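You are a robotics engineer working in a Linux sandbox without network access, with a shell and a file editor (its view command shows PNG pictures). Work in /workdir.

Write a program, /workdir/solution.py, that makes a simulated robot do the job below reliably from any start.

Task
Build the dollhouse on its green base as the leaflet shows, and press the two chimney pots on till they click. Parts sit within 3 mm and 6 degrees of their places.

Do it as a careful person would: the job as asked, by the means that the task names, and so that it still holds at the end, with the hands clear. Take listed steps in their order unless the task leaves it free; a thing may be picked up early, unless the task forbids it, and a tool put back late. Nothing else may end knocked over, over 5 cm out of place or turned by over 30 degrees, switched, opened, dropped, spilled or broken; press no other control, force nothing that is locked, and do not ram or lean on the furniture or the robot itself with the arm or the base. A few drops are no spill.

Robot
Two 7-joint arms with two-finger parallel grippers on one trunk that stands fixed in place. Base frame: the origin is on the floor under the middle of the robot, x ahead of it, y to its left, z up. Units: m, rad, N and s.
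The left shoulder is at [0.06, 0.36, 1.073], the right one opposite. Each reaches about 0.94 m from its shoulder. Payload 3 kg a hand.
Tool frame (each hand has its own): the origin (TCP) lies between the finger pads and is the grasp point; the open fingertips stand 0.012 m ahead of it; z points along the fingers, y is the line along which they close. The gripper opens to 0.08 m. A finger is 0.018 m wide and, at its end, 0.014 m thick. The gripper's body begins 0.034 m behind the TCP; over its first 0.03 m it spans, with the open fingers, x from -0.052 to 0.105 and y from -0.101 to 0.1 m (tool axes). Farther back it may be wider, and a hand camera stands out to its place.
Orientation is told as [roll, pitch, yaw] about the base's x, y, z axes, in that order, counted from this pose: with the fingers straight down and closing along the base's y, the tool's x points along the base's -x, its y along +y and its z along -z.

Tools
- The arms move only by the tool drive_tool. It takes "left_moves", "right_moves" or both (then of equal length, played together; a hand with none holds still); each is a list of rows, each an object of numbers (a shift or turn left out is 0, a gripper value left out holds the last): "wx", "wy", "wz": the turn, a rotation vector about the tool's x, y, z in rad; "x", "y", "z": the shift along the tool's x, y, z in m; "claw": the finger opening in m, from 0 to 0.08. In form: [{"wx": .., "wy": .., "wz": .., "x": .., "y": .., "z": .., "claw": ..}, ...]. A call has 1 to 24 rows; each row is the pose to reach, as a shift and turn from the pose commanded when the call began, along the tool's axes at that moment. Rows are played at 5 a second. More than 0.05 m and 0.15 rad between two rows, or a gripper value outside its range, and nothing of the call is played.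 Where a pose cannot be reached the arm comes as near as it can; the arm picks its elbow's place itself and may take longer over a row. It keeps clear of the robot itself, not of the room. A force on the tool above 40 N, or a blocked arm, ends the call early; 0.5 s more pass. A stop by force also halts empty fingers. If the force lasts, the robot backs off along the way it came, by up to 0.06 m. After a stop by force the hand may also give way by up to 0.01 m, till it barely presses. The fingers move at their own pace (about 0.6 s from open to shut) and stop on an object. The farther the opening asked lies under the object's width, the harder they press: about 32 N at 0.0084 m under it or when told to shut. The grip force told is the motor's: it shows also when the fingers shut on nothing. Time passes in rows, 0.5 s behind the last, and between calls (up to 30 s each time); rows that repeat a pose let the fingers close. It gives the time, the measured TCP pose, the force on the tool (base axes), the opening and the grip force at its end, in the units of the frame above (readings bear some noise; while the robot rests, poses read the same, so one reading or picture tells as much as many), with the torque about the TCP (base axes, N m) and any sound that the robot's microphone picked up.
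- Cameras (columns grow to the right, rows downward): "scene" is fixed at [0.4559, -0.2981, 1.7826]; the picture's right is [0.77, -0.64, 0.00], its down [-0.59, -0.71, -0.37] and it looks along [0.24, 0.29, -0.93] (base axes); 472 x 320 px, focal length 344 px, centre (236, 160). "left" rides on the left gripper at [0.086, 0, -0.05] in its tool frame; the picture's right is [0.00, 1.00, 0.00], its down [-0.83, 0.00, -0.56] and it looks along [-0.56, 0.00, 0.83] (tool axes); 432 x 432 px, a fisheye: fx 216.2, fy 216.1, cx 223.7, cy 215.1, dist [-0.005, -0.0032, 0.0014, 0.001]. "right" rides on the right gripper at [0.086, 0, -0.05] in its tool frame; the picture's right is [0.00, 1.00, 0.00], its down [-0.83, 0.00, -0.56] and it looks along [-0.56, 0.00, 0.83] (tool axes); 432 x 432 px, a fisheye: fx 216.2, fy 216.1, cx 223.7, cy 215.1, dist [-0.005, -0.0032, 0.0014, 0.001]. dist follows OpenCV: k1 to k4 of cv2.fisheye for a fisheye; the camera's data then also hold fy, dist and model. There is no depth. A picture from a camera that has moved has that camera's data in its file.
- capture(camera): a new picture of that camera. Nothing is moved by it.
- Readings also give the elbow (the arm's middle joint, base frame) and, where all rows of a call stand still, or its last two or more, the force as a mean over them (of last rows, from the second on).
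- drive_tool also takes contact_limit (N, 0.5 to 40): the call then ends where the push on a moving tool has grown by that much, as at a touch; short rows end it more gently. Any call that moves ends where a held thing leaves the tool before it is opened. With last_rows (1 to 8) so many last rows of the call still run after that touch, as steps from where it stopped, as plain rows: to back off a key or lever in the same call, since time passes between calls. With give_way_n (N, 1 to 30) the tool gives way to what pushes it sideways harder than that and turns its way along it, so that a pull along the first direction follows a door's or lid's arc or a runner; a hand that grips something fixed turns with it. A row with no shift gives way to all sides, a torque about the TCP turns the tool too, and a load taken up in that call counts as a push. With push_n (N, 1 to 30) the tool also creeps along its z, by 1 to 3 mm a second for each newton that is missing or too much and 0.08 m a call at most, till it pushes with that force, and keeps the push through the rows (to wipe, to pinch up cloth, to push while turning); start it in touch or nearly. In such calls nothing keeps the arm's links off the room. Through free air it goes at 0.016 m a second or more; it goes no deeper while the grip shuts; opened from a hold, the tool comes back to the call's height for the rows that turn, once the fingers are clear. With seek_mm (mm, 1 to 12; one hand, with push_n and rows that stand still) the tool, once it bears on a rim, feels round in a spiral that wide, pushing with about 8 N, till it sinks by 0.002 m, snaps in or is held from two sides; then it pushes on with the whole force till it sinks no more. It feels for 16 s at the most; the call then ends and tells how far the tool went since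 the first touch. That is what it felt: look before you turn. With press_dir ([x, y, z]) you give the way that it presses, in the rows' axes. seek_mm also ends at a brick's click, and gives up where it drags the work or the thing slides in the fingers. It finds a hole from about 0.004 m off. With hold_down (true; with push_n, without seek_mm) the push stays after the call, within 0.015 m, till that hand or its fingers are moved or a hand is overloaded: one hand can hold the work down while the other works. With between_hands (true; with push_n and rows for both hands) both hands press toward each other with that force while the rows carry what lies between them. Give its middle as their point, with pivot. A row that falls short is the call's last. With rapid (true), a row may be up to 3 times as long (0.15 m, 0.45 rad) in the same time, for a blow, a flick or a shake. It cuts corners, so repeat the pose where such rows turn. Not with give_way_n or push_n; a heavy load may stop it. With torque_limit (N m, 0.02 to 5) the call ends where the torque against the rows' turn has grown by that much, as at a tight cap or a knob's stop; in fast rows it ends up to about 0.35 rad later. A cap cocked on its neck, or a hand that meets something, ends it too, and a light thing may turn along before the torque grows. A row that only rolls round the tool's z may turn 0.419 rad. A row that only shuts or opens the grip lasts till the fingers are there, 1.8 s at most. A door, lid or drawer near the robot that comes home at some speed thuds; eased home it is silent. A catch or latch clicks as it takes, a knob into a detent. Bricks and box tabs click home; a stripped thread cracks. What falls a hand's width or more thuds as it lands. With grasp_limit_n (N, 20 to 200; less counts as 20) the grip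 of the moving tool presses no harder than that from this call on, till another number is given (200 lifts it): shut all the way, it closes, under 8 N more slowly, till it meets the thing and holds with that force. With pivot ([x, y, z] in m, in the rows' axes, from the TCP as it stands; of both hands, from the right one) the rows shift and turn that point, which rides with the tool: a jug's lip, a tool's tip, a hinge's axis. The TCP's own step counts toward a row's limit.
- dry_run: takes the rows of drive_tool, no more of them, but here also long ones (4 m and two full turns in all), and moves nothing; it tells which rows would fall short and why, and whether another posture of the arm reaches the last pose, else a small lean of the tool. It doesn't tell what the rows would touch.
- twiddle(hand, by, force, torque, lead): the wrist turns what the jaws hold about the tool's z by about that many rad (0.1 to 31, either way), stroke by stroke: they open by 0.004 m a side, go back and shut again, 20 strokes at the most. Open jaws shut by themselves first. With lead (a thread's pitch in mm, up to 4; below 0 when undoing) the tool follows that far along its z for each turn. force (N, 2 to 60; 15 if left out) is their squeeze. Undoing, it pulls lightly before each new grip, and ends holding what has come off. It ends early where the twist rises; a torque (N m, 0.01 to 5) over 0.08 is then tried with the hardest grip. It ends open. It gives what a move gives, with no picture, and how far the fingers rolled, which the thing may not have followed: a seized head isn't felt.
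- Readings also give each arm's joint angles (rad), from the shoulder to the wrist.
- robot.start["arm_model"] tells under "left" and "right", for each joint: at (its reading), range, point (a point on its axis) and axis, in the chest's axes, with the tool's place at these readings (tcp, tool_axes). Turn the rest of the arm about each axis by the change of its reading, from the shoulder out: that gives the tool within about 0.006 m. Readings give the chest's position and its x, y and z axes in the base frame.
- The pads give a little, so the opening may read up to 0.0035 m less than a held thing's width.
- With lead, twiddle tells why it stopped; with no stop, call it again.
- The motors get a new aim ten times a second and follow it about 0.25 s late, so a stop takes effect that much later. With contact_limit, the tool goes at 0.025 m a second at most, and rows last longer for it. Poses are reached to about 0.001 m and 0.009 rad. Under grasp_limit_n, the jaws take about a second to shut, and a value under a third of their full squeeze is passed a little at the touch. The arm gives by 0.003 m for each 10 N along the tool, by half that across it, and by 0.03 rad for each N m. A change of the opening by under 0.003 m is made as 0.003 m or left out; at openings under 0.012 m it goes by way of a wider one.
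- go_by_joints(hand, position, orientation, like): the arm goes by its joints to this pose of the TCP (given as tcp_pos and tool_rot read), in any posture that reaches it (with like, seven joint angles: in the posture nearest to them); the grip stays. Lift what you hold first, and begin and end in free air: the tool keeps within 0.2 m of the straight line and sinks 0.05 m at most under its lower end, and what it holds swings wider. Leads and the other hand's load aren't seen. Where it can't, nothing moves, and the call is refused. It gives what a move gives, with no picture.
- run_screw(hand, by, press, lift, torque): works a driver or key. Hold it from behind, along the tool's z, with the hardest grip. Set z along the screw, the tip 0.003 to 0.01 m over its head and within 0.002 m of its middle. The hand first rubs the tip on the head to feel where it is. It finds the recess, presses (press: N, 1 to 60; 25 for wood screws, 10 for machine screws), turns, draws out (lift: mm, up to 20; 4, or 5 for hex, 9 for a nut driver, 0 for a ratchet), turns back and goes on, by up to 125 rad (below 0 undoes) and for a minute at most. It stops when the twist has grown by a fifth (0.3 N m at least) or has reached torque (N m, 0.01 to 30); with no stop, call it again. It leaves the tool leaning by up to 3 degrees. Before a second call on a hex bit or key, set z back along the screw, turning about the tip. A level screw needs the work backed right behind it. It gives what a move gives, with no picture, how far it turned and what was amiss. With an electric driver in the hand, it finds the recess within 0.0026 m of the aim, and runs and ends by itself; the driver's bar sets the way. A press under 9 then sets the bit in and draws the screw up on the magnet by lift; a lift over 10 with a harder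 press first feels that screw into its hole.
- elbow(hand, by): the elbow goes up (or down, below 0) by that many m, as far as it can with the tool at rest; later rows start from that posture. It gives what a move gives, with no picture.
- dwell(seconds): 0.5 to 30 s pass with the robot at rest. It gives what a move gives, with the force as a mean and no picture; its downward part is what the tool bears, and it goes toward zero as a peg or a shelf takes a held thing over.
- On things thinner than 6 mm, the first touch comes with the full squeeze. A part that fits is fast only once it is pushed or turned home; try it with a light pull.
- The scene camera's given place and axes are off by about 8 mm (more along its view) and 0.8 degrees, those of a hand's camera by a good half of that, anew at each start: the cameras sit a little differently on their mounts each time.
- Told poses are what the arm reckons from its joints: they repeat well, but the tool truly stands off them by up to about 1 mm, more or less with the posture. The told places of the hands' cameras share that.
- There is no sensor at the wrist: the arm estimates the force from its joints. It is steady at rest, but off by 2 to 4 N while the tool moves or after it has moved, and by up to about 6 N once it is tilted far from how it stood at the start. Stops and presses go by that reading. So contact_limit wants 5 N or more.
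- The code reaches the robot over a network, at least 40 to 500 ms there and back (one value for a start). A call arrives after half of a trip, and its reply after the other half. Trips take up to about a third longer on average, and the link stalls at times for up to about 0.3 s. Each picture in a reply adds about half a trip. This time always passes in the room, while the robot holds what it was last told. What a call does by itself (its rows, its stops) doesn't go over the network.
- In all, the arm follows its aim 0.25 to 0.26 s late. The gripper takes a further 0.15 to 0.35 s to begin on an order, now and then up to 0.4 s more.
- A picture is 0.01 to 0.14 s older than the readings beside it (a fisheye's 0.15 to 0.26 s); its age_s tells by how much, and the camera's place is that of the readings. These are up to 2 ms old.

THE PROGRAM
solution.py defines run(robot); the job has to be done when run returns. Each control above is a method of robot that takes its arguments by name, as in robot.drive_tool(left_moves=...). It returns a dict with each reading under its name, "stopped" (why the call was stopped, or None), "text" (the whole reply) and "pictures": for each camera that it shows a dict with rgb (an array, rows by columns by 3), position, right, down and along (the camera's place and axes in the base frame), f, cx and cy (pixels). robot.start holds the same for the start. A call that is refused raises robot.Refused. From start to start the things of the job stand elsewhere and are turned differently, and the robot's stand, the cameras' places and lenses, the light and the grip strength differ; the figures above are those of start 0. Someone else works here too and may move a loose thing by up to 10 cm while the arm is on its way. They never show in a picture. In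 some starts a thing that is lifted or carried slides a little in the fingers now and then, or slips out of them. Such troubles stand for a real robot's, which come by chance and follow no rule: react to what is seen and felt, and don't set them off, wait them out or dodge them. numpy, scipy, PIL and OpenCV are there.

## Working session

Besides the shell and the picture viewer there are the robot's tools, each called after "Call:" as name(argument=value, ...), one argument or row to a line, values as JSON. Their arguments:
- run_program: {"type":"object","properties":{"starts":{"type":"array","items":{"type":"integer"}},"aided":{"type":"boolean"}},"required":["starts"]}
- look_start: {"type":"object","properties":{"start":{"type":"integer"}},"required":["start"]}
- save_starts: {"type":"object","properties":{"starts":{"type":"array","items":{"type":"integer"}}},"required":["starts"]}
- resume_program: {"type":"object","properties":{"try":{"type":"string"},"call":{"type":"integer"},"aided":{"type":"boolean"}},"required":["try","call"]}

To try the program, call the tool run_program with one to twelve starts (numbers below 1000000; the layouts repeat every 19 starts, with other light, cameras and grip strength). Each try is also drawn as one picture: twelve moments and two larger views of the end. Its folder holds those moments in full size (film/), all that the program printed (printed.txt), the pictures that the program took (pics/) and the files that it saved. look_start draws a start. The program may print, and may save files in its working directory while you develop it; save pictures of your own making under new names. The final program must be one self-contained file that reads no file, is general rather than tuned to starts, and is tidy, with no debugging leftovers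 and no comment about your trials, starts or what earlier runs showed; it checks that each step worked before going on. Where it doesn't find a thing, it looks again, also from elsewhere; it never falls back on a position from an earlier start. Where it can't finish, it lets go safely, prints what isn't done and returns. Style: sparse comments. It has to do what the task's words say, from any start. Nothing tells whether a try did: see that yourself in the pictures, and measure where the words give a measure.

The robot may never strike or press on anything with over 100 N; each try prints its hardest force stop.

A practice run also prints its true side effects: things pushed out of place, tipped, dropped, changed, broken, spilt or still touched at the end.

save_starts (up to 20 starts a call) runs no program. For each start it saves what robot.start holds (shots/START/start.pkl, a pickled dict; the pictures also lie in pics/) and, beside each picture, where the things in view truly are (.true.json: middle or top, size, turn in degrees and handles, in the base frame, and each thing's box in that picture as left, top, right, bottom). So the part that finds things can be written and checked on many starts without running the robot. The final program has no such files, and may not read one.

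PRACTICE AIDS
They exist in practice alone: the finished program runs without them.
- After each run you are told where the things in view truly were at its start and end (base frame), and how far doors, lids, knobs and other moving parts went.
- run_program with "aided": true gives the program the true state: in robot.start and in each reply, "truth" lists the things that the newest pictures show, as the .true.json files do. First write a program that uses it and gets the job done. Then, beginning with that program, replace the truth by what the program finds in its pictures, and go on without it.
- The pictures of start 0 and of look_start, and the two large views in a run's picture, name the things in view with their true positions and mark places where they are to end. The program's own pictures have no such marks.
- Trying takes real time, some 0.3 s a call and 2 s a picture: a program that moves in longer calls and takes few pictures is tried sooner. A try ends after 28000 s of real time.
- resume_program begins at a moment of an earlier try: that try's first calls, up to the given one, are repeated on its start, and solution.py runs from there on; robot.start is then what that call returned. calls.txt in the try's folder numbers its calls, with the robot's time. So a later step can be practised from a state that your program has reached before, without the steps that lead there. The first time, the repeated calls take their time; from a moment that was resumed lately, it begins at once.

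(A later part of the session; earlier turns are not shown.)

```bash
cd /workdir; cat src/a_geometry.py src/b_parts.py
```

```text
"""Builds the dollhouse from the leaflet with two arms and their hand cameras."""
import collections
import contextlib
import functools
import itertools

import cv2
import numpy as np
from scipy.spatial import ConvexHull, cKDTree
from scipy.spatial.transform import Rotation

MM = 0.001
UP = np.array([0.0, 0.0, 1.0])
TABLE = 0.72
FAINT_GROOVE = 0.12
SEATED = (0.002, 0.002, 0.002, 0.02, 0.02, 0.02)
inv = np.linalg.inv
norm = np.linalg.norm


# ---------------------------------------------------------------- geometry

def rot(vector):
    return cv2.Rodrigues(np.array(vector, float))[0]


def rotvec(R):
    return Rotation.from_matrix(R).as_rotvec()


def frame(p=(0, 0, 0), R=np.eye(3)):
    T = np.eye(4)
    T[:3, :3], T[:3, 3] = R, p
    return T


def flat(x, y, z, yaw=0.0):
    return frame((x, y, z), rot(yaw * UP))


def twisted(T, twist):
    return T @ frame(twist[:3], rot(twist[3:]))


def twist_between(A, B):
    D = inv(A) @ B
    return np.r_[D[:3, 3], rotvec(D[:3, :3])]


def shifted(T, by):
    return frame(by) @ T


def near_pose(A, B, shift, turn):
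    twist = twist_between(A, B)
    return norm(twist[:3]) < shift and norm(twist[3:]) < turn


def apply(T, points):
    return np.asarray(points) @ T[:3, :3].T + T[:3, 3]


def yaw_of(T):
    return np.arctan2(T[1, 0], T[0, 0])


def wrap(angle):
    return (angle + np.pi) % (2 * np.pi) - np.pi


def unit(v):
    return v / np.maximum(norm(v, axis=-1, keepdims=True), 1e-12)


def filled(profile):
    """A profile with its valleys filled up."""
    return np.minimum(np.maximum.accumulate(profile), np.maximum.accumulate(profile[::-1])[::-1])


def lattice(*spans, step=6):
    """Points that fill a box given in mm."""
    axes = [np.linspace(low, high, int(np.ceil(abs(high - low) / step)) + 1) for low, high in spans]
    return np.array(list(itertools.product(*axes))) * MM


class Solid:
    """A convex piece of one colour, from corners in mm."""

    def __init__(self, colour, corners):
        self.colour, self.corners = colour, np.array(corners, float) * MM
        faces = ConvexHull(self.corners).equations
        self.planes = faces[np.unique(faces.round(6) + 0.0, axis=0, return_index=True)[1]]

    def edges(self, spacing=2.5 * MM):
        on = abs(self.corners @ self.planes[:, :3].T + self.planes[:, 3]) < 1e-7
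        for i, j in itertools.combinations(range(len(self.planes)), 2):
            ends = self.corners[on[:, i] & on[:, j]]
            if len(ends) == 2:
                n = max(1, int(norm(ends[1] - ends[0]) / spacing))
                for k in (np.arange(n) + 0.5) / n:
                    yield np.r_[ends[0] + k * (ends[1] - ends[0]), unit(ends[1] - ends[0]),
                                self.planes[i, :3], self.planes[j, :3]]


def box(colour, xs, ys, zs):
    return Solid(colour, list(itertools.product(xs, ys, zs)))


def lathe(colour, x, y, profile, sides=12):
    turns = 2 * np.pi * np.arange(sides) / sides
    return Solid(colour, [(x + r * np.cos(t), y + r * np.sin(t), z) for r, z in profile for t in turns])


class Shape:
    """Solids and round holes (x, y, z of the rim, radius; mm), with points along their edges."""

    def __init__(self, solids, holes=()):
        self.solids = solids
        self.colours = np.array([COLOUR[s.colour] for s in solids])
        self.planes = np.vstack([s.planes for s in solids])
        self.first = np.cumsum([0] + [len(s.planes) for s in solids[:-1]])
        self.corners = np.vstack([s.corners for s in solids])
        self.low, self.high = self.corners.min(0), self.corners.max(0)
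        self.middle = (self.low + self.high) / 2
        self.radius = norm(self.corners - self.middle, axis=1).max()
        rows = [np.r_[e, k, 0] for k, s in enumerate(solids) for e in s.edges()]
        for (x, y, z, r), t in itertools.product(np.array(holes) * MM, np.arange(8) * np.pi / 4):
            out = np.array([np.cos(t), np.sin(t), 0])
            point = np.array([x, y, z]) + r * out
            owner = self.depths(point[None] - 1e-4 * UP)[0].argmin()
            rows.append(np.r_[point, np.cross(UP, out), UP, -out, owner, 1])
        rows = np.array(rows)
        self.points, self.tangents, self.face_a, self.face_b = np.split(rows[:, :12], 4, axis=1)
        self.owner, self.is_hole = rows[:, 12].astype(int), rows[:, 13] > 0

    def depths(self, points):
        return np.maximum.reduceat(points @ self.planes[:, :3].T + self.planes[:, 3], self.first, axis=1)

    def distance(self, points):
        return self.depths(points).min(1)

    def cast(self, origin, rays):
        """Range, solid and face normal of the first hit of each ray."""
        slope = rays @ self.planes[:, :3].T
        slope[slope == 0] = 1e-12
        t = -(self.planes[:, :3] @ origin + self.planes[:, 3]) / slope
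        entries = np.where(slope < 0, t, -np.inf)
        enter = np.maximum.reduceat(entries, self.first, axis=1)
        leave = np.minimum.reduceat(np.where(slope > 0, t, np.inf), self.first, axis=1)
        enter = np.where((enter < leave) & (enter > 0), enter, np.inf)
        reach = enter.min(1)
        return reach, enter.argmin(1), self.planes[(entries == reach[:, None]).argmax(1), :3]


class Body:
    """A shape at a pose, which is relative to the carrier if it has one."""

    def __init__(self, name, shape, local=np.eye(4), carrier=None):
        self.name, self.shape, self.local, self.carrier = name, shape, local, carrier
        self.seated, self.stray, self.rest, self.spread = False, False, None, SEATED
        self.failed_holds, self.drags, self.grooves = [], 0, np.full(4, FAINT_GROOVE)

    @property
    def T(self):
        return self.carrier.T @ self.local if self.carrier else self.local

    @T.setter
    def T(self, T):
        self.local = inv(self.carrier.T) @ T if self.carrier else T

    def hand_to(self, carrier):
        T, self.carrier = self.T, carrier
        self.T = T

    def rides_on(self, other):
        return self is other or (isinstance(self.carrier, Body) and self.carrier.rides_on(other))

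    def distance(self, points):
        return self.shape.distance(apply(inv(self.T), points))


def root_of(body):
    return root_of(body.carrier) if body.carrier else body


def middle_of(body):
    return apply(body.T, body.shape.middle)


# ---------------------------------------------------------------- the parts, in mm
# x runs along the house's width, y toward its back; z = 0 is the face that a part rests on.

# log(R/G), log(B/G) and log(G) in shade and in light, and the spread of the two ratios
PALETTE = {
    'other': ((0.25, -0.31, 3.7), (0.22, -0.23, 4.7), (0.04, 0.045)),
    'brown': ((0.41, -0.44, 3.0), (0.32, -0.36, 4.25), (0.05, 0.06)),
    'green': ((-0.15, -0.52, 3.8), (-0.19, -0.51, 4.95), (0.06, 0.08)),
    'wood': ((0.27, -0.52, 4.35), (0.19, -0.37, 5.2), (0.04, 0.06)),
    'yellow': ((0.15, -0.48, 3.9), (0.12, -0.43, 5.2), (0.04, 0.09)),
    'blue': ((-0.06, -0.06, 3.7), (-0.21, 0.13, 5.0), (0.07, 0.09)),
    'pink': ((0.49, -0.08, 3.5), (0.41, -0.02, 4.8), (0.05, 0.06)),
    'white': ((0.10, -0.16, 4.55), (0.07, -0.11, 5.35), (0.04, 0.055)),
    'glass': ((-0.06, -0.09, 4.2), (-0.15, -0.03, 5.0), (0.05, 0.05)),
    'red': ((0.94, -0.39, 3.1), (0.85, -0.20, 4.2), (0.10, 0.10)),
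    'slate': ((-0.03, -0.01, 3.4), (-0.08, 0.12, 4.8), (0.05, 0.07)),
    'brick': ((0.54, -0.36, 3.7), (0.50, -0.34, 4.6), (0.06, 0.08)),
    'clay': ((0.60, -0.66, 3.7), (0.47, -0.45, 4.7), (0.06, 0.11)),
}
NAMES = list(PALETTE)
COLOUR = {name: k for k, name in enumerate(NAMES)}
BASE_GREEN = np.array([-0.18, -0.51, 4.75])
SIDES = (-1, 1)


def peg(x, y, z, length):
    return lathe('wood', x, y, [(2.7, z), (2.7, z + length - np.sign(length) * 2.5), (1.4, z + length)], 10)


def prism(colour, half_length, outline):
    return Solid(colour, [(s * half_length, y, z) for s in SIDES for y, z in outline])


def long_wall(left_sill, right_sill):
    spans = [(-95, -66.5, 70), (-66.5, -29.5, left_sill), (-29.5, 29.5, 70), (29.5, 66.5, right_sill), (66.5, 95, 70)]
    return Shape([box('pink', (a, b), (-4, 4), (0, top)) for a, b, top in spans]
                 + [peg(-75, 0, 0, -8), peg(75, 0, 0, -8), peg(0, 0, 70, 7)])


def short_wall(colour, spans):
    return Shape([box(colour, (-4, 4), (a, b), (low, 70)) for a, b, low in spans]
                 + [peg(0, -30, 0, -8), peg(0, 30, 0, -8), peg(0, 0, 70, 7)])


def insert(height, panes, panel=()):
    """A door or window: two flanges on a core, with the panes and panel painted on them."""
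    paint = [('glass', (a * s, b * s), zs, 7.6) for a, b, zs in panes for s in SIDES] + list(panel)
    return Shape([box('white', (-22, 22), (5 * s, 7.5 * s), (-4, height)) for s in SIDES]
                 + [box('white', (-17.6, 17.6), (-5, 5), (0, height))]
                 + [box(colour, xs, (7 * s, y * s), zs) for colour, xs, zs, y in paint for s in SIDES])


WALL_HOLES = [(x, y) for x in (-91, 0, 91) for y in (-34, 26)] + [(-75, 46), (75, 46)]
TOP_HOLES = [(-91, -4), (0, -4), (91, -4), (0, 46)]
BASE = Shape([box('green', (-110, 110), (-65, 65), (0, 18))],
             [(x, y, 18, 3.1) for x, y in WALL_HOLES + [(27, -22), (27, 14)]])
FLOOR = Shape([box('wood', (-100, 12.3), (-54, 54), (0, 9)), box('wood', (42, 100), (-54, 54), (0, 9)),
               box('wood', (12.3, 42), (-54, -17.7), (0, 9)), box('wood', (12.3, 42), (31.8, 54), (0, 9))],
              [(x, y, 9, 3.1) for x, y in WALL_HOLES + TOP_HOLES])
DOOR_WALL, WINDOW_WALL = long_wall(10, 30), long_wall(30, 30)
SIDE_WALL = short_wall('yellow', [(-45, 45, 0)])
INNER_WALL = short_wall('blue', [(-45, -13, 0), (-13, 13, 50), (13, 45, 0)])
WINDOW = insert(40, [(1.5, 18, (0, 16.5)), (1.5, 18, (19.5, 36))])
DOOR = insert(60, [(2, 14, (30.5, 52))], [('red', (-18, 18), (0, 56), 7.55)])
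STAIRS = Shape([box('red', (-13, 13), (9 * k - 31.5, 9 * k - 22.5), (0, 9.86 * (k + 1))) for k in range(7)]
               + [peg(0, -20, 0, -8), peg(0, 16, 0, -8)])
ROOF = Shape([prism('slate', 106, [(0, 47.5), (58.5 * s, 3.3), (56.5 * s, 0.7), (0, 43.4)]) for s in SIDES]
             + [prism('pink', 100, [(-54, 0), (54, 0), (0, 41)]), box('slate', (-30, 30), (-4, 4), (40, 62))]
             + [box('brick', (57 * s, 79 * s), (-11, 11), (35, 57.3)) for s in SIDES]
             + [peg(68 * s, 0, 57.3, 10) for s in SIDES])
POT = Shape([lathe('clay', 0, 0, profile, 20) for profile in
             ([(8.2, 0), (8.2, 8)], [(7.5, 8), (6.5, 21)], [(8.2, 21), (8.2, 24.5)])], [(0, 0, 24.5, 5.1)])
LONG_RACK = Shape([box('brown', (-140, 140), (-85, 69), (-14, 0))])
SHORT_RACK = Shape([box('brown', (-109, 109), (-52, 52), (-14, 0))])
STAIR_HOLDER = Shape([box('brown', (-23, 23), (-43, 43), (-14, 0))])


def symmetries(shape):
    count = 24 if shape is POT else 1 if shape in (STAIRS, DOOR_WALL, FLOOR) else 2
    return [flat(0, 0, 0, 2 * np.pi * k / count) for k in range(count)]
```

```bash
cd /workdir; cat src/c_vision.py src/d_scene.py
```

```text
# ---------------------------------------------------------------- seeing

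MOUNT = frame((0.086, 0, -0.05), np.array([[0, -0.8274, -0.5617], [1, 0, 0], [0, -0.5617, 0.8274]]))


class View:
    """A hand camera's picture. The arm holds the camera's calibration."""

    def __init__(self, picture, arm, hand=None):
        axes = np.column_stack([picture['right'], picture['down'], picture['along']])
        self.told = frame(picture['position'], Rotation.from_matrix(axes).as_matrix())
        self.arm, self.hand, self.error = arm, hand, np.zeros(6)
        self.focal = np.array([picture['f'], picture['fy']])
        self.centre = np.array([picture['cx'], picture['cy']])
        self.lens = np.r_[np.array(picture['dist'])[::-1], 1]
        self.rgb, self.maps = picture['rgb'][:, :, :3].astype(np.float32), {}
        red, green, blue = np.moveaxis(np.log(cv2.GaussianBlur(self.rgb, (0, 0), 0.7) + 5), 2, 0)
        self.tones = np.dstack([red - green, blue - green, green])
        self.palm_row = self.project(apply(self.told @ inv(MOUNT), (0.022, 0, -0.034)))[1] - self.centre[1]

    @property
    def T(self):
        return twisted(self.told, self.arm.mount_error + self.error)

    def project(self, points):
        p = apply(inv(self.T), points)
        r = np.hypot(p[..., 0], p[..., 1]) + 1e-12
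        angle = np.arctan2(r, p[..., 2])
        bent = angle * np.polyval(self.lens, np.minimum(angle, 1.3) ** 2)
        return self.centre + self.focal * p[..., :2] * (bent / r)[..., None]

    def rays(self, pixels):
        q = (pixels - self.centre) / self.focal
        angle = bent = norm(q, axis=-1) + 1e-12
        for _ in range(3):
            angle = bent / np.polyval(self.lens, angle ** 2)
        return np.concatenate([q * (np.sin(angle) / bent)[..., None], np.cos(angle)[..., None]], -1) @ self.T[:3, :3].T

    def shows(self, pixels, margin=0):
        """Inside the lens circle and above the gripper's body."""
        u, v = np.moveaxis(pixels - self.centre, -1, 0)
        height, width = self.rgb.shape[:2]
        return ((np.hypot(u, v) < 218 - margin) & (v < self.palm_row - u * u / 750 - margin / 2) & (pixels[..., 1] > margin)
                & (pixels[..., 0] > margin) & (pixels[..., 0] < width - 1 - margin))

    def behind_fingers(self, pixels):
        u, v = np.moveaxis(pixels - self.centre, -1, 0)
        return (v > 45) & (abs(u) > 60)

    def likeness(self, colour):
        shade, light, spread = (np.float32(v) for v in PALETTE[colour])
        tones = self.tones - np.float32(self.arm.tint)
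        lit = np.clip((tones[..., 2:] - shade[2]) / (light[2] - shade[2]), 0, 1)
        off = (((tones - shade - lit * (light - shade)) / np.float32([*spread, 0.15])) ** 2).sum(2)
        return 1 / (1 + off / 8) ** 4

    def map(self, colour):
        """How surely each pixel has this colour rather than that of the table or a rack."""
        if 'ground' not in self.maps:
            self.maps['ground'] = np.maximum(self.likeness('other'), self.likeness('brown'))
        if colour not in self.maps:
            like = self.likeness(colour)
            self.maps[colour] = like / (like + 0.05 + self.maps['ground'] * (COLOUR[colour] > 1))
        return self.maps[colour]

    def has(self, colours, at):
        values = np.zeros(at.shape[:-1], np.float32)
        for k in set(colours):
            values[colours == k] = sample(self.map(NAMES[k]), at[colours == k])
        return values

    def cast(self, rays, bodies):
        """Range, body, solid, colour and normal of what each ray meets first."""
        n, eye = len(rays), self.T[:3, 3]
        reach, which, solid = np.full(n, np.inf), np.full(n, -1), np.full(n, -1)
        colour, normal = np.zeros(n, int), np.zeros((n, 3))
        for k, body in enumerate(list(bodies) + [self.hand] * bool(self.hand)):
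            T, shape = body.T, body.shape
            to = apply(T, shape.middle) - eye
            near = np.flatnonzero(norm(to - np.maximum(rays @ to, 0)[:, None] * rays, axis=1) < shape.radius)
            t, s, face = shape.cast(apply(inv(T), eye), rays[near] @ T[:3, :3])
            first = t < reach[near]
            hit = near[first]
            reach[hit], which[hit], solid[hit] = t[first], k, s[first]
            colour[hit], normal[hit] = shape.colours[s[first]], face[first] @ T[:3, :3].T
        return reach, which, solid, colour, normal


def sample(image, at):
    grid = at.reshape(-1, 2).astype(np.float32)
    count = len(grid)
    grid = np.resize(grid, (count // 1000 + 1, 1000, 2))
    values = cv2.remap(image, grid, None, cv2.INTER_LINEAR, borderMode=cv2.BORDER_REPLICATE)
    return values.reshape(-1, *image.shape[2:])[:count].reshape(at.shape[:-1] + image.shape[2:])


class Edges:
    """The edge points of one body that a view should show, and the colours on both sides."""

    def __init__(self, view, body, world):
        self.view, self.body = view, body
        T, shape, eye = body.T, body.shape, view.T[:3, 3]
        points = apply(T, shape.points)
        tangents, face_a, face_b = (v @ T[:3, :3].T for v in (shape.tangents, shape.face_a, shape.face_b))
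        sight = unit(points - eye)
        front_a, front_b = (face_a * sight).sum(1) < 0, (face_b * sight).sum(1) < 0
        crease = front_a & front_b & ((face_a * face_b).sum(1) < 0.6)
        pixels = view.project(points)
        along = (view.project(points + 1e-4 * tangents) - pixels) / 1e-4
        across = unit(along[:, ::-1] * [1, -1])
        outward = view.project(points + 1e-4 * np.where(shape.is_hole[:, None], face_b, face_a + face_b)) - pixels
        across *= np.sign((across * outward).sum(1) + 1e-12)[:, None]
        usable = np.where(shape.is_hole, (face_a * sight).sum(1) < -0.3, crease | (front_a != front_b))
        k = np.flatnonzero(usable & view.shows(pixels, 5) & (norm(along, axis=1) > 250))
        probes = np.vstack([pixels[k] - 2 * across[k], pixels[k] + 2 * across[k], pixels[k]])
        (_, _, reach), *sides = (np.split(v, 3) for v in view.cast(view.rays(probes), world))
        which, solid, colour, normal = sides
        own = [(which[i] == world.index(body)) & (solid[i] == shape.owner[k]) for i in (0, 1)]
        seam = (colour[0] == colour[1]) & ((normal[0] * normal[1]).sum(1) > 0.8)
        clear = reach > norm(points[k] - eye, axis=1) - 0.7 * MM
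        by_hand = (which[0] == len(world)) | (which[1] == len(world))
        good = np.where(shape.is_hole[k], own[0], own[0] & ~seam & (own[1] == crease[k])) & clear & ~by_hand
        k = k[good]
        self.index, self.local, self.across = k, shape.points[k], across[k]
        self.inside, self.outside, self.is_hole = colour[0][good], colour[1][good], shape.is_hole[k]
        self.weight = np.minimum(norm(along[k], axis=1) * 2.5 * MM / 4, 1.5)

    def scan(self, reach):
        """Finds the likeliest places of each edge point across its edge."""
        view, across = self.view, self.across
        self.origin = view.project(apply(self.body.T, self.local))
        steps = np.arange(-reach - 2.5, reach + 2.6, 0.5)
        line = self.origin[:, None] + steps[:, None] * across[:, None]
        side = (across[:, ::-1] * [1, -1])[:, None] * np.where(self.is_hole, 0.4, 1.2)[:, None, None]
        profile = sum(sample(view.rgb, line + k * side) for k in (-1, 0, 1)) / 3
        change = profile[:, 6:-4] + profile[:, 7:-3] - profile[:, 4:-6] - profile[:, 3:-7]
        slope = norm(change, axis=2)
        strength = slope / (norm(profile[:, 5:-5], axis=2) + 40)
        strength = strength ** 2 / (strength ** 2 + 0.12 ** 2)
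        darker = profile[:, 9:-1].sum(2) < 0.9 * profile[:, 1:-9].sum(2)
        strength *= np.where(self.is_hole[:, None], darker, self.plausible(line[:, 1:-9], line[:, 9:-1]))
        strength *= view.shows(line[:, 5:-5], 2)
        left, mid, right = slope[:, :-2], slope[:, 1:-1], slope[:, 2:]
        peaks = np.where((mid > left) & (mid >= right), strength[:, 1:-1], 0)
        places = steps[6:-6] + 0.25 * np.clip((right - left) / np.maximum(2 * mid - left - right, 1e-6), -1, 1)
        best = np.argsort(-peaks, axis=1)[:, :4]
        self.places, self.odds = np.take_along_axis(places, best, 1), np.take_along_axis(peaks, best, 1)

    def plausible(self, inner, outer):
        has = self.view.has
        beyond = np.where(self.outside[:, None] > 1, has(self.outside, outer), 1 - has(self.inside, outer))
        return (0.12 + 0.88 * has(self.inside, inner)) * (0.3 + 0.7 * beyond)

    def match(self, blur):
        """Each point's way to its edge in px, and the belief in it."""
        self.points = apply(self.body.T, self.local)
        pixels = self.view.project(self.points)
        gaps = self.places - ((pixels - self.origin) * self.across).sum(1)[:, None]
        odds = self.odds * np.exp(-0.5 * (gaps / blur) ** 2)
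        total = odds.sum(1) + 1e-9
        return pixels, (odds * gaps).sum(1) / total, total / (total + 0.12)


class Free:
    """A pose to be fitted, with the spread (m, rad; its own axes) that it may have about its guess."""

    def __init__(self, body, spread, guess=None):
        self.body, self.spread = body, np.array(spread, float)
        self.guess = body.T if guess is None else guess


def fit(views, free, world, blurs=(4, 2, 1), seen=None, calibrate=False):
    """Moves the free bodies till their edges lie on those in the views; gives the edges."""
    seen = seen or [b for b in world if any(b.rides_on(f.body) for f in free)]
    arms = list({id(v.arm): v.arm for v in views}.values()) * calibrate
    loose = views * (len(views) > 1)
    spreads = ([f.spread for f in free] + [[0.006] * 3 + [0.02] * 3] * len(arms)
               + [[0.0004] * 3 + [0.0012] * 3] * len(loose))
    stiffness = 1 / np.concatenate(spreads) ** 2
    for blur in blurs:
        edges = [e for e in (Edges(v, b, world) for v in views for b in seen) if len(e.local)]
        for e in edges:
            e.scan(3 * blur)
        for sharp in (1, 0.85, 0.7, 0.6, 0.6):
            H = np.diag(stiffness)
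            g = -stiffness * np.concatenate([twist_between(f.guess, f.body.T) for f in free]
                                            + [a.mount_error for a in arms] + [v.error for v in loose])
            for e in edges:
                pixels, gap, belief = e.match(blur * sharp)
                pull = np.column_stack([((e.view.project(e.points + 1e-5 * axis) - pixels) * e.across).sum(1)
                                        for axis in np.eye(3)]) / 1e-5

                def lever(T):
                    return np.hstack([pull @ T[:3, :3], np.cross(e.points - T[:3, 3], pull) @ T[:3, :3]])

                J = np.zeros((len(gap), len(spreads), 6))
                movers = [k for k, f in enumerate(free) if e.body.rides_on(f.body)]
                for k in movers:
                    J[:, k] = lever(free[k].body.T)
                if arms:
                    J[:, len(free) + arms.index(e.view.arm)] = -lever(e.view.T)
                if loose:
                    J[:, len(free) + len(arms) + loose.index(e.view)] = -lever(e.view.T)
                J = J.reshape(len(gap), -1)
                weight = belief * e.weight / max(blur, 1) ** 2
                H += J.T @ (J * weight[:, None])
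                g += J.T @ (weight * gap)
            steps = iter(np.linalg.solve(H, g).reshape(-1, 6))
            for f in free:
                f.body.T = twisted(f.body.T, next(steps))
            for a in arms:
                a.mount_error = a.mount_error + next(steps)
            for v in loose:
                v.error = v.error + next(steps)
    for f, spread in zip(free, np.sqrt(np.diag(inv(H))).reshape(-1, 6)):
        f.doubt = spread
    return edges


def support(edges, body=None):
    """The share of edge points that lie on a fitting edge in the pictures, and their number."""
    edges = [e for e in edges if body is None or e.body is body]
    count = sum(e.weight.sum() for e in edges)
    return sum(e.match(0.8)[2] @ e.weight for e in edges) / max(count, 1), count


def best_fit(views, free, seeds, world, blurs, seen=None):
    """Fits a pose from several beginnings and keeps the best; gives its share of matched edges."""
    results = []
    for T in seeds:
        free.body.T = free.guess = T
        results.append((*support(fit(views, [free], world, blurs, seen)), free.body.T))
    usual = np.median([count for _, count, _ in results]) + 1
    share, _, free.body.T = max(results, key=lambda r: r[0] * min(r[1] / usual, 1) ** 0.5)
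    return share


def top_view(views, colour, z, xs, ys):
    """A colour's mean map on a level plane; what stands at that height is sharp in it."""
    points = np.stack(np.broadcast_arrays(xs[None], ys[:, None], z), -1)
    total, weights = 0, 1e-3
    for view in views:
        pixels = view.project(points)
        steep = np.maximum(-unit(points - view.T[:3, 3])[..., 2], 0)
        weight = view.shows(pixels) * ~view.behind_fingers(pixels) * steep ** 4
        total, weights = total + weight * sample(view.map(colour), pixels), weights + weight
    return (total / (weights + 0.05)).astype(np.float32)


def candidates(body, layers, views, world, area, count):
    """Poses on the table where the outlines of the body and its riders best match the colours."""
    cell = 2 * MM
    xs, ys = (np.arange(low, high, cell) for low, high in area)
    solids = [(s.colour, apply(inv(body.T) @ b.T, s.corners)) for b in world if b.rides_on(body) for s in b.shape.solids]
    half = int(max(norm(corners[:, :2], axis=1).max() for _, corners in solids) / cell) + 7
    yaws = np.radians(np.arange(0, 360, 4 if body.shape is not POT else 360))
    scores = np.zeros((len(yaws), len(ys), len(xs)), np.float32)
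    for colour, z in layers:
        outlines = [corners[corners[:, 2] > z * MM] for c, corners in solids if c == colour]
        outlines = [corners for corners in outlines if len(corners)]
        seen = top_view(views, colour, body.T[2, 3] + z * MM, xs, ys)
        for score, yaw in zip(scores, yaws if outlines else ()):
            inside = np.zeros((2 * half + 1,) * 2, np.uint8)
            for corners in outlines:
                cells = (corners @ rot(yaw * UP).T)[:, :2] / cell + half
                cv2.fillConvexPoly(inside, cv2.convexHull(np.int32(cells * 16)), 1, shift=4)
            ring = cv2.dilate(inside, cv2.getStructuringElement(cv2.MORPH_ELLIPSE, (11, 11))) - inside
            rim = inside * cv2.dilate(ring, np.ones((9, 9)))
            kernel = (inside / inside.sum() + rim / rim.sum()) / 2 - ring / ring.sum()
            score += cv2.filter2D(seen, -1, kernel, borderType=cv2.BORDER_CONSTANT)
    poses = []
    for _ in range(count):
        k, j, i = np.unravel_index(scores.argmax(), scores.shape)
        poses.append((flat(xs[i], ys[j], body.T[2, 3], yaws[k]), scores[k, j, i] / len(layers)))
        scores[abs(wrap(yaws - yaws[k])) < 1.2, max(j - 9, 0):j + 10, max(i - 9, 0):i + 10] = -1
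    return poses


# ---------------------------------------------------------------- finding the things

WORK_AREA = ((0.54, 0.99), (-0.60, 0.50))
ON_TABLE = (0.02, 0.02, 0.0004, 0.002, 0.002, 0.15)
Outset = collections.namedtuple('Outset', 'views world')


class Trouble(Exception):
    pass


class Scene:
    """All known things. Parts ride on their racks, in a hand or on the house's base."""

    def __init__(self):
        def thing(name, shape, height, *layers):
            body = Body(name, shape, flat(0, 0, TABLE + height * MM))
            body.level, body.layers = body.T[2, 3], layers
            return body

        def rider(name, shape, rack, x=0, y=0, z=0):
            return Body(name, shape, frame(np.array([x, y, z]) * MM), rack)

        self.base = thing('base', BASE, 0, ('green', 17))
        self.floors = [thing('floor', FLOOR, 18, ('wood', 8)) for _ in range(2)]
        self.roof = thing('roof', ROOF, 18, ('slate', 3), ('brick', 55))
        self.pots = [thing('chimney pot', POT, 0, ('clay', 17)) for _ in range(2)]
        holder = thing('stair holder', STAIR_HOLDER, 14, ('red', 8), ('red', 52))
        long_rack = thing('long rack', LONG_RACK, 14, ('pink', 66), ('white', 32))
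        short_rack = thing('short rack', SHORT_RACK, 14, ('yellow', 67), ('blue', 67))
        self.stairs = rider('staircase', STAIRS, holder)
        self.door_wall = rider('door wall', DOOR_WALL, long_rack)
        self.window_wall = rider('window wall', WINDOW_WALL, long_rack, y=50)
        self.door = rider('door', DOOR, long_rack, -102, -63.3, -6)
        self.windows = [rider('window', WINDOW, long_rack, x, -63.3, -6) for x in (102, 34, -34)]
        self.side_walls = [rider('side wall', SIDE_WALL, short_rack, x) for x in (95, 19, -19, -95)]
        self.inner_walls = [rider('inner wall', INNER_WALL, short_rack, x) for x in (57, -57)]
        self.loose = [self.base, *self.floors, self.roof, long_rack, short_rack, holder, *self.pots]
        self.riders = [self.stairs, self.door_wall, self.window_wall, self.door, *self.windows,
                       *self.side_walls, *self.inner_walls]
        self.world, self.outset = [], None

    def group(self, body):
        return [b for b in self.loose + self.riders if b.rides_on(body)]

    def marks(self, body):
        """The parts of a group that tell its pose; racks are too faint and inserts sit loosely."""
        vague = ('brown', 'white') if body is self.base else ('brown',)
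        return [b for b in self.group(body) if b.shape.solids[0].colour not in vague]

    def find(self, body, views, area=WORK_AREA, blurs=(5, 2.5, 1.3), least=0.5):
        """Searches the views for a thing that stands on the table."""
        group, before = self.group(body), body.T
        others = [b for b in self.world if b not in group]
        found = []

        def taken():
            return any(outline_gap(body, body.T, b) < -0.012 for b in others if not b.carrier)

        for pose, score in candidates(body, body.layers, views, group, area, 12):
            body.T = flat(*pose[:3, 3], self.upright_yaw(body, yaw_of(pose)))
            if taken() or score < 0.1 or len(found) == 4 or (found and score < 0.65 * found[0][2]):
                continue
            middle = pose[None, :3, 3]
            near = sorted(views, key=lambda v: norm(v.project(middle)[0] - v.centre) / 400 + norm(v.T[:3, 3] - middle))[:4]
            errors = [v.error for v in near]
            share, count = support(fit(near, [Free(body, ON_TABLE)], others + group, blurs, self.marks(body)))
            for v, error in zip(near, errors):
                v.error = error
            found.append((share * (count > 12) * (not taken()), body.T, score))
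        note('find', body.name, [(round(float(a), 2), round(float(c), 2)) for a, b, c in found])  # DEV
        share, body.T, _ = max(found, key=lambda f: f[0], default=(0, before, 0))
        if share < least:
            body.T = before
            return False
        self.world = others + group
        return True

    @staticmethod
    def upright_yaw(body, yaw):
        """Of a symmetric thing's two headings, the one with its back away from the robot."""
        return yaw - np.pi * (np.sin(yaw) > 0) if body.shape in (ROOF, SHORT_RACK) else yaw

    def read_survey(self, views):
        """Calibrates the cameras on the big flat things and finds the rest; gives what is missing."""
        self.world = []
        for body in self.loose[:3]:
            self.find(body, views, blurs=(8, 4, 2), least=0.2)
        if self.world:
            self.calibrate(views, (8, 5, 3))
        self.world = []
        missing = [body.name for body in self.loose if not self.find(body, views)]
        if not missing:
            self.calibrate(views, (2, 1))
            for view in views:
                view.maps.clear()
            self.outset = Outset(views, [Body(b.name, b.shape, b.T) for b in self.world])
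        return missing

    def calibrate(self, views, blurs):
        things = [b for b in self.loose if b in self.world]
        return fit(views, [Free(b, ON_TABLE) for b in things], self.world, blurs,
                   [b for thing in things for b in self.marks(thing)], calibrate=True)


def balance(arm, views):
    """Sets a camera's tint from the green of the base."""
    tones = np.vstack([v.tones[40:270, 60:380].reshape(-1, 3) for v in views])
    green = tones[(tones[:, 0] < -0.03) & (tones[:, 1] < -0.35) & (tones[:, 2] > 4.2)]
    if len(green) > 1500:
        arm.tint = np.median(green, axis=0) - BASE_GREEN
```

```bash
cd /workdir; cat src/d_stray.py src/f_arm.py src/z_dev.py
```

```text
# ---------------------------------------------------------------- finding a part that has fallen

CELL, GRID = 3 * MM, (150, 150, 90)
TUMBLED = (0.008, 0.008, 0.008, 0.2, 0.2, 0.2)
TOPS = (BASE, FLOOR, LONG_RACK, SHORT_RACK, STAIR_HOLDER)
RANDOM = np.random.default_rng(0)
RIGHT_ANGLES = Rotation.create_group('O').as_matrix()


def traces(part, view, world):
    """Per pixel, how surely it shows the part's colours on no known thing, and the range of what is known."""
    colours = {s.colour for s in part.shape.solids} - {'wood'} or {'wood'}
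    height, width = view.rgb.shape[:2]
    pixels = np.dstack(np.meshgrid(np.arange(0.5, width, 2), np.arange(0.5, height, 2)))
    hits = [view.cast(view.rays(row), world) for row in np.array_split(pixels.reshape(-1, 2), 6)]
    reach, colour = (cv2.resize(np.float32(np.concatenate([hit[k] for hit in hits]).reshape(pixels.shape[:2])),
                                (width, height), interpolation=cv2.INTER_NEAREST) for k in (0, 3))
    known = np.max([cv2.dilate(np.float32(colour == k), np.ones((5, 5))) * view.map(NAMES[int(k)]) * (k > 1)
                    for k in np.unique(colour)], axis=0)
    own = cv2.dilate(np.max([view.map(c) for c in colours], axis=0), np.ones((2, 2)))
    view.maps.clear()
    return np.float32(np.minimum(own, 1 - 0.7 * known) + 0.05), np.minimum(reach, 2)


def evidence(part, views, world, low):
    """How well the views agree that the part's colours show in each cell of a grid; below zero inside of things."""
    images, grid = [traces(part, view, world) for view in views], np.zeros(GRID, np.float32)
    for x in range(1, GRID[0] - 1):
        points = low + CELL * (np.indices((1, *GRID[1:])).reshape(3, -1).T + (x, 0, 0))
        total, count = 0.7 * np.log(0.15), 0.7
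        for view, (sureness, reach) in zip(views, images):
            at = view.project(points)
            visible = view.shows(at) & (norm(points - view.T[:3, 3], axis=1) < sample(reach, at) + CELL)
            total, count = total + visible * np.log(sample(sureness, at)), count + visible
        taken = points[:, 2] < TABLE - 1.5 * MM
        for body in world:
            near = np.flatnonzero(norm(points - middle_of(body), axis=1) < body.shape.radius)
            taken[near] |= body.distance(points[near]) < -1.5 * MM
        grid[x, 1:-1, :-1] = np.where(taken, -0.3, np.exp(total / count)).reshape(GRID[1:])[1:-1, :-1]
    return grid


def guesses(part, views, world, spot, outset):
    """Poses at which the part fills the most evidence that was not there at the outset, by many random climbs."""
    shape, low = part.shape, np.r_[spot - CELL * GRID[0] / 2, TABLE - 0.006]
    early = sorted(outset.views, key=lambda view: norm(view.T[:2, 3] - spot))[:7]
    clutter = cv2.dilate(evidence(part, early, outset.world, low), np.ones((5, 5)))
    grid = (evidence(part, views, world, low) * np.clip(1.7 - 2.3 * clutter, 0.3, 1)).ravel()
    cloud = RANDOM.uniform(shape.low - 0.012, shape.high + 0.012, (20000, 3))
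    depth = shape.distance(cloud)
    inner, outer = (cloud[k][:n] - shape.middle for k, n in ((depth < 0, 90), ((depth > 0.005) & (depth < 0.01), 40)))

    def score(R, p):
        cells = (np.int32((cloud @ R.as_matrix().transpose(0, 2, 1) + p[:, None] - low) / CELL + 0.5) for cloud in (inner, outer))
        a, b = (grid[np.ravel_multi_index(cell.T, GRID, mode='clip')] for cell in cells)
        return a.mean(0) - 0.35 * np.maximum(b, 0).mean(0)

    odds = np.maximum(grid, 0, dtype=float) ** 5
    cells = np.unravel_index(RANDOM.choice(len(grid), 6000, p=odds / odds.sum()), GRID)
    p, R = low + CELL * np.column_stack(cells), Rotation.random(6000, RANDOM)
    best = score(R, p)
    for scale in np.geomspace(1, 0.08, 70):
        q = p + RANDOM.normal(0, scale * (0.004 + shape.radius / 6), p.shape)
        Q = Rotation.from_rotvec(RANDOM.normal(0, 0.4 * scale, p.shape)) * R
        new = score(Q, q)
        keep = np.argsort(-np.maximum(new, best))[:int(len(p) * 0.965)]
        keep += len(p) * (new > best)[keep]
        p, R, best = np.vstack([p, q])[keep], Rotation.concatenate([R, Q])[keep], np.r_[best, new][keep]
    poses, spread = [], inner[:30]
    while len(poses) < 5 and best.max() > 0.15:
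        k = best.argmax()
        poses.append(frame(p[k], R[k].as_matrix()) @ frame(-shape.middle))
        note('   guess %.2f' % best[k], p[k].round(3), R[k].as_matrix()[2].round(1))  # DEV
        places = np.einsum('nij,mj->nmi', R.as_matrix(), spread) + p[:, None]
        best[np.maximum(shape.distance(apply(inv(poses[-1]), places.reshape(-1, 3))), 0).reshape(len(p), -1).mean(1) < 2.5 * MM] = 0
    return poses


def flips(shape):
    """The turns after which a shape fills about the same space."""
    turns = [frame(shape.middle) @ frame(R=R) @ frame(-shape.middle) for R in RIGHT_ANGLES]
    cloud = RANDOM.uniform(shape.low, shape.high, (2000, 3))
    cloud = cloud[shape.distance(cloud) < 0]
    return [T for T in turns if (shape.distance(apply(T, cloud)) < 3 * MM).mean() > 0.75]


def resting(part, T, others):
    points = apply(T, part.shape.points)
    return points[:, 2].min() < TABLE + 0.025 or gap(points, others) < 0.012


def lay_flat(part, views, others, share):
    """Sets a part that lies about flat on a top exactly flat on it, if the pictures agree."""
    tilted, middle = part.T, frame(middle_of(part))
    face = max(RIGHT_ANGLES[:, 2], key=lambda axis: axis @ tilted[2, :3])
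    lean = np.cross(tilted[:3, :3] @ face, UP)
    T = middle @ frame(R=rot(lean)) @ inv(middle) @ tilted
    tops = [TABLE] + [apply(b.T, b.shape.high)[2] for b in others if b.shape in TOPS and not b.stray]
    rise = min(np.array(tops) - apply(T, part.shape.corners)[:, 2].min(), key=abs)
    if norm(lean) < 0.12 and abs(rise) < 3 * MM:
        part.T, upward = shifted(T, rise * UP), abs(face) > 0.5
        spread = np.r_[np.where(upward, 0.0002, 0.002), np.where(upward, 0.03, 0.002)]
        level = support(fit(views, [Free(part, spread)], others + [part], (2, 1.3, 1.2)))[0]
        note('   flat %.2f %.2f' % (level, share), (rise / MM).round(1), lean.round(2))  # DEV
        part.T, part.spread = (part.T, spread) if level > share - 0.03 else (tilted, SEATED)


def track_down(part, views, scene, spot):
    """Fits a part that may lie anyhow near the spot; False if it is not to be seen."""
    others, turns, before = [b for b in scene.world if b is not part], flips(part.shape), part.T
    seeds = [T @ turn for T in guesses(part, views, others, spot, scene.outset) if resting(part, T, others) for turn in turns]
    best_fit(views, Free(part, TUMBLED), [before] + seeds, others + [part], (5, 2.5, 1.3))
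    share = best_fit(views, Free(part, TUMBLED), [part.T @ turn for turn in turns], others + [part], (3, 1.5, 1.2))
    note('  track', part.name, '%.2f' % share, apply(part.T, part.shape.middle).round(3), 'up', part.T[2, :3].round(2))  # DEV
    stayed = any(near_pose(part.T @ turn, before, 5 * MM, 0.1) for turn in turns)
    if share < (0.5 if stayed else 0.58) or not resting(part, part.T, others):
        part.T = before
        return False
    alike = turns if part.shape is WINDOW else symmetries(part.shape)
    part.T = max((part.T @ turn for turn in alike), key=lambda T: np.trace(T[:3, :3] @ before[:3, :3].T))
    if part.shape is POT and abs(part.T[2, 2]) < 0.8:
        part.T = part.T @ flat(0, 0, 0, np.arctan2(-part.T[2, 0], part.T[2, 1]))
    part.spread = SEATED
    lay_flat(part, views, others, share)
    return True


def find_top(view, window, world):
    """Only a window's top has no groove. Notes the shading of the sides in view and turns the model to suit."""
    eye, middle = view.T[:3, 3], frame(WINDOW.middle)
    poses = [window.T @ middle @ frame(R=rot((0, k * np.pi / 2, 0))) @ inv(middle) for k in range(4)]
    for k, T in enumerate(poses):
        points = apply(T, lattice((-13, 13), (-6.4, 6.4), (40, 40), step=0.81))
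        pixels = view.project(points)
        clear = view.shows(pixels) & (view.cast(unit(points - eye), world)[0] > norm(points - eye, axis=1) - MM)
        lines = pixels.reshape(-1, 17, 2)[clear.reshape(-1, 17).all(1)]
        if len(lines) > 10 and T[:3, 2] @ unit(eye - points[0]) > 0.45 and norm(lines[0, 0] - lines[0, -1]) > 13:
            shade = np.log(sample(view.rgb, lines).sum(2).mean(0) + 1)
            window.grooves[k] = (filled(shade) - shade).mean()
            DEV['txt'] += ['groove %d %.2f' % (k, window.grooves[k])]  # DEV
    k = np.argmin(window.grooves + [0, 0.002, 0.001, 0.002])
    if k:
        window.T, window.grooves, window.failed_holds, window.spread = poses[k], np.roll(window.grooves, -k), [], SEATED
        DEV['txt'] += ['TURNED %d' % k]  # DEV


# ---------------------------------------------------------------- the arms

class Dropped(Exception):
    pass


def rows_for(start, path, **grip):
    return [dict(zip(('x', 'y', 'z', 'wx', 'wy', 'wz'), twist_between(start, T).tolist()), **grip) for T in path]


class Arm:
    def __init__(self, robot, side):
        self.robot, self.side = robot, side
        self.sign = 1 if side == 'left' else -1
        self.shoulder = np.array([0.06, 0.36 * self.sign, 1.073])
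        self.easy_heading = 1.9 if side == 'left' else -1.6
        self.mount_error, self.tint = np.zeros(6), np.zeros(3)
        self.load, self.grasp, self.hold = None, None, Body('hold', None, carrier=self)
        self.clicked = self.short = False
        self.read(robot.start)
        self.easy_joints = self.joints

    def read(self, reply):
        position, angles, force, self.width, self.joints = (
            reply[f'{self.side}_{name}'] for name in ('tcp_pos', 'tool_rot', 'contact_force', 'width', 'joint angles'))
        self.T = frame(position, Rotation.from_euler('xyz', angles).as_matrix() @ DOWN)
        self.force, self.text = np.array(force), reply.get('text', '')
        self.listen(reply)
        trace(self, reply)  # DEV

    def listen(self, reply):
        sounds = [line for line in reply.get('text', '').splitlines() if line.startswith('heard')]
        self.clicked |= any('snap' in sound or 'click' in sound for sound in sounds)

    def split(self, T):
        """A pose as place, heading and lean."""
        z = T[:3, 2]
        lean = unit(z[:2]) * np.arccos(np.clip(-z[2], -1, 1))
        heading = yaw_of(rot([-lean[1], lean[0], 0]) @ T[:3, :3])
        return np.r_[T[:3, 3], wrap(heading - self.easy_heading) + self.easy_heading, lean]

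    def path(self, goals, speed):
        path, a = [], self.split(self.T)
        for b in map(self.split, goals):
            count = np.ceil(max(norm(b[:3] - a[:3]) / (speed / 5), norm(b[3:] - a[3:]) / min(speed, 0.11), 1))
            path += [within_reach(self, frame(c[:3], hand_axes(c[3], c[4:]))) for c in np.linspace(a, b, int(count) + 1)[1:]]
            a = b
        return path

    def can_follow(self, *goals):
        path = self.path(goals, 0.2)
        rows = rows_for(self.T, path[::-(len(path) // 24 + 1)][::-1])
        reply = self.robot.dry_run(**{f'{self.side}_moves': rows})
        note('  dry', self.side, reply['text'][:150])  # DEV
        return 'would fall short' not in reply['text']

    def move(self, *goals, speed=0.2, claw=None, rest=1, **limits):
        """Goes through the goals in straight lines; False if it was stopped or fell short."""
        path, start, grip = self.path(goals, speed), self.T, {} if claw is None else {'claw': float(claw)}
        path += path[-1:] * rest
        for k in range(0, len(path), 24):
            piece = path[k:k + 24]
            stopped = self.drive(rows_for(start, piece, **grip), **limits)
            start = piece[-1]
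            self.short = not stopped and 'out of reach' in self.text and not near_pose(self.T, start, 4 * MM, 0.04)
            if stopped or self.short:
                return False
        return True

    def drive(self, rows, **limits):
        reply = self.robot.drive_tool(**{f'{self.side}_moves': rows}, **limits)
        self.read(reply)
        if self.load and (self.width < self.grip_width - 4 * MM or 'left the tool' in str(reply['stopped'])):
            raise Dropped(self)
        return reply['stopped']

    def creep(self, *goals):
        """Goes slowly till it touches something; a touch counts once it is felt a second time."""
        return any(self.move(*way, speed=0.025, contact_limit=8) for way in (goals, goals[-1:]))

    def rise(self, by, **options):
        return self.move(shifted(self.T, by * UP), **options)

    def set_fingers(self, opening):
        self.drive([{'claw': float(opening)}] * 4)

    def let_go(self):
        self.load = None
        self.set_fingers(self.grasp.opening)

    def is_wound(self):
        return abs(self.joints[4]) > 2.4 or abs(self.joints[0]) > 2.0

    def unwind(self):
        """Brings the arm back to its usual posture, high above the table."""
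        note('  UNWIND', self.joints)  # DEV
        self.rise(np.clip(1.1 - self.T[2, 3], 0.02, 0.15))
        for x, turn in ((0.6, 0), (0.66, 0), (0.55, 0.9), (0.66, -0.9), (0.6, 0)):
            goal = frame((x, 0.28 * self.sign, 1.1), hand_axes(self.easy_heading / 2 + turn))
            if not self.is_wound() and self.move(goal) and not self.is_wound():
                return
            with contextlib.suppress(self.robot.Refused):
                angles = Rotation.from_matrix(goal[:3, :3] @ DOWN).as_euler('xyz')
                self.read(self.robot.go_by_joints(hand=self.side, position=goal[:3, 3].tolist(),
                                                  orientation=angles.tolist(), like=list(self.easy_joints)))
                note('  BY JOINTS', x, self.joints)  # DEV

    def body(self):
        return Body('hand', hand_shape(self.width), self.T)

    def look(self):
        reply = self.robot.capture(camera=self.side)
        self.listen(reply)
        trace(self, reply)  # DEV
        return View(reply['pictures'][self.side], self, self.body())

    def viewpoint(self, eye, heading, lean=(0, 0)):
        R = hand_axes(heading, lean)
        return frame(eye - R @ MOUNT[:3, 3], R)


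import os, pickle, time
DEV = dict(t=0, calls=0, n=0, log=None, truth=None, cpu=time.process_time(), txt=[])
def fmt(tw): return '[%.1f %.1f %.1f|%.0f %.0f %.0f]' % tuple(np.array(tw) * 1e3)
def note(*a):
    if DEV['log'] is None: DEV['log'] = open('log.txt' if DEV.get('live') else os.devnull, 'w')
    print('%5.0f c%d v%d' % (DEV['t'], DEV['calls'], DEV['n'] - 1), *a, file=DEV['log'], flush=True)
    if not DEV.get('live') and not DEV.get('quiet'): print(*a)
def trace(arm, reply):
    DEV['live'] = True
    if reply is not arm.robot.start: DEV['calls'] += 1
    DEV['t'] = reply.get('t', DEV['t'])
    if reply.get('pictures'): DEV['pic'] = reply['pictures'].get(arm.side); DEV['truth'] = reply.get('truth')
    if reply.get('stopped'): note('  STOP', str(reply['stopped']).replace('the force on the tool changed by as much as was asked','touch').split('; the commanded')[0][:150], arm.force)
    if not reply.get('pictures'):
        for l in arm.text.split('\n'):
            if 'out of reach' in l: note('  SHORT', l.replace('out of reach, approached as far as the arm can', '')[:170])
        if abs(arm.joints[4]) > 1.6 and abs(arm.joints[4] - DEV.get('j5', 0)) > 0.2: note('  JOINTS', arm.side, arm.joints); DEV['j5'] = arm.joints[4]
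    for line in arm.text.split('\n'):
        if reply is not arm.robot.start and not line.startswith(('t:', 'left', 'right', 'chest', 'stopped', 'camera')) and line.strip() and not reply.get('pictures'): note('  TEXT', line[:160])
def _state(b):
    S = b.scene; al = S.loose + S.riders
    return dict(bodies=[(x.local.copy(), x.carrier.carrier.side if x.carrier in (b.left.hold, b.right.hold) else al.index(x.carrier) if x.carrier else None) for x in al],
                world=[al.index(x) for x in S.world if x in al], seated=[x.seated for x in al], stray=[x.stray for x in al], steps=len(b.steps), calls=DEV['calls'],
                arms={a.side: (a.mount_error.copy(), a.tint.copy(), a.T.copy(), a.width, a.hold.local.copy()) for a in (b.left, b.right)})
def _restore(b, st):
    S = b.scene; al = S.loose + S.riders
    for x, (local, c) in zip(al, st['bodies']):
        x.local, x.carrier = local.copy(), None if c is None else getattr(b, c).hold if isinstance(c, str) else al[c]
    for k, x in enumerate(al): x.seated = st['seated'][k] if 'seated' in st else x.carrier is b.base
    for k, x in enumerate(al): x.stray = st['stray'][k] if 'stray' in st else False
    S.world = [al[k] for k in st['world']]; b.steps = b.steps[len(b.steps) - st['steps']:]
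    for a in (b.left, b.right): a.mount_error, a.tint = st['arms'][a.side][:2]; a.hold.local = st['arms'][a.side][4]
def _outset(b, pics, st):
    c = Builder(b.robot); _restore(c, st)
    views = [View(dict(p, rgb=cv2.imdecode(p['rgb'], 1)), getattr(b, side)) for side, p in pics]
    for v in views: v.hand = Body('hand', hand_shape(0.08), v.told @ inv(MOUNT))
    b.scene.outset = Outset(views, c.scene.world)
def record(label, view, b):
    if not DEV.get('live'): return
    os.makedirs('rec', exist_ok=True)
    if label.startswith('post'):
        pickle.dump(_state(b), open('rec/%03d.post' % (DEV['n'] - 1), 'wb')); return
    pickle.dump(dict(label=label, pic=DEV['pic'], side=view.arm.side, state=_state(b), truth=DEV['truth']), open('rec/%03d.pk' % DEV['n'], 'wb')); DEV['n'] += 1
def checkpoint(b, part=None, spot=None):
    st = _state(b); name = 'step%02d' % (18 - len(b.steps))
    if part: st['lost'] = ((b.scene.loose + b.scene.riders).index(part), spot); name = 'drop%03d' % DEV['calls']
    else: note('#### step', 18 - len(b.steps), 'cpu %.0f' % (time.process_time() - DEV['cpu']))
    pickle.dump(st, open('rec/%s.st' % name, 'wb'))
def resume(b):
    os.makedirs('rec', exist_ok=True)
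    if RESUME and b.left.robot.start.get('t', 0) > 1:
        st = pickle.loads(RESUME); _restore(b, st); DEV['calls'] = st['calls']; _outset(b, *st['outset'])
        b.right.easy_joints = [0.276, -0.171, 0.098, 2.344, 0.021, 0.969, 0.36]; b.left.easy_joints = [0.162, 0.031, 0.094, 2.269, -0.005, 0.841, 0.258]
        if 'lost' in st: part = (b.scene.loose + b.scene.riders)[st['lost'][0]]; part.rest = part.T; b.search(part, st['lost'][1]); a = b.steps[0].arm; a.grasp = grasps_for(part.shape)[5]; b.fell_home(b.steps[0], a, part) and b.steps.pop(0)
        return True
RESUME = TEST = None
```

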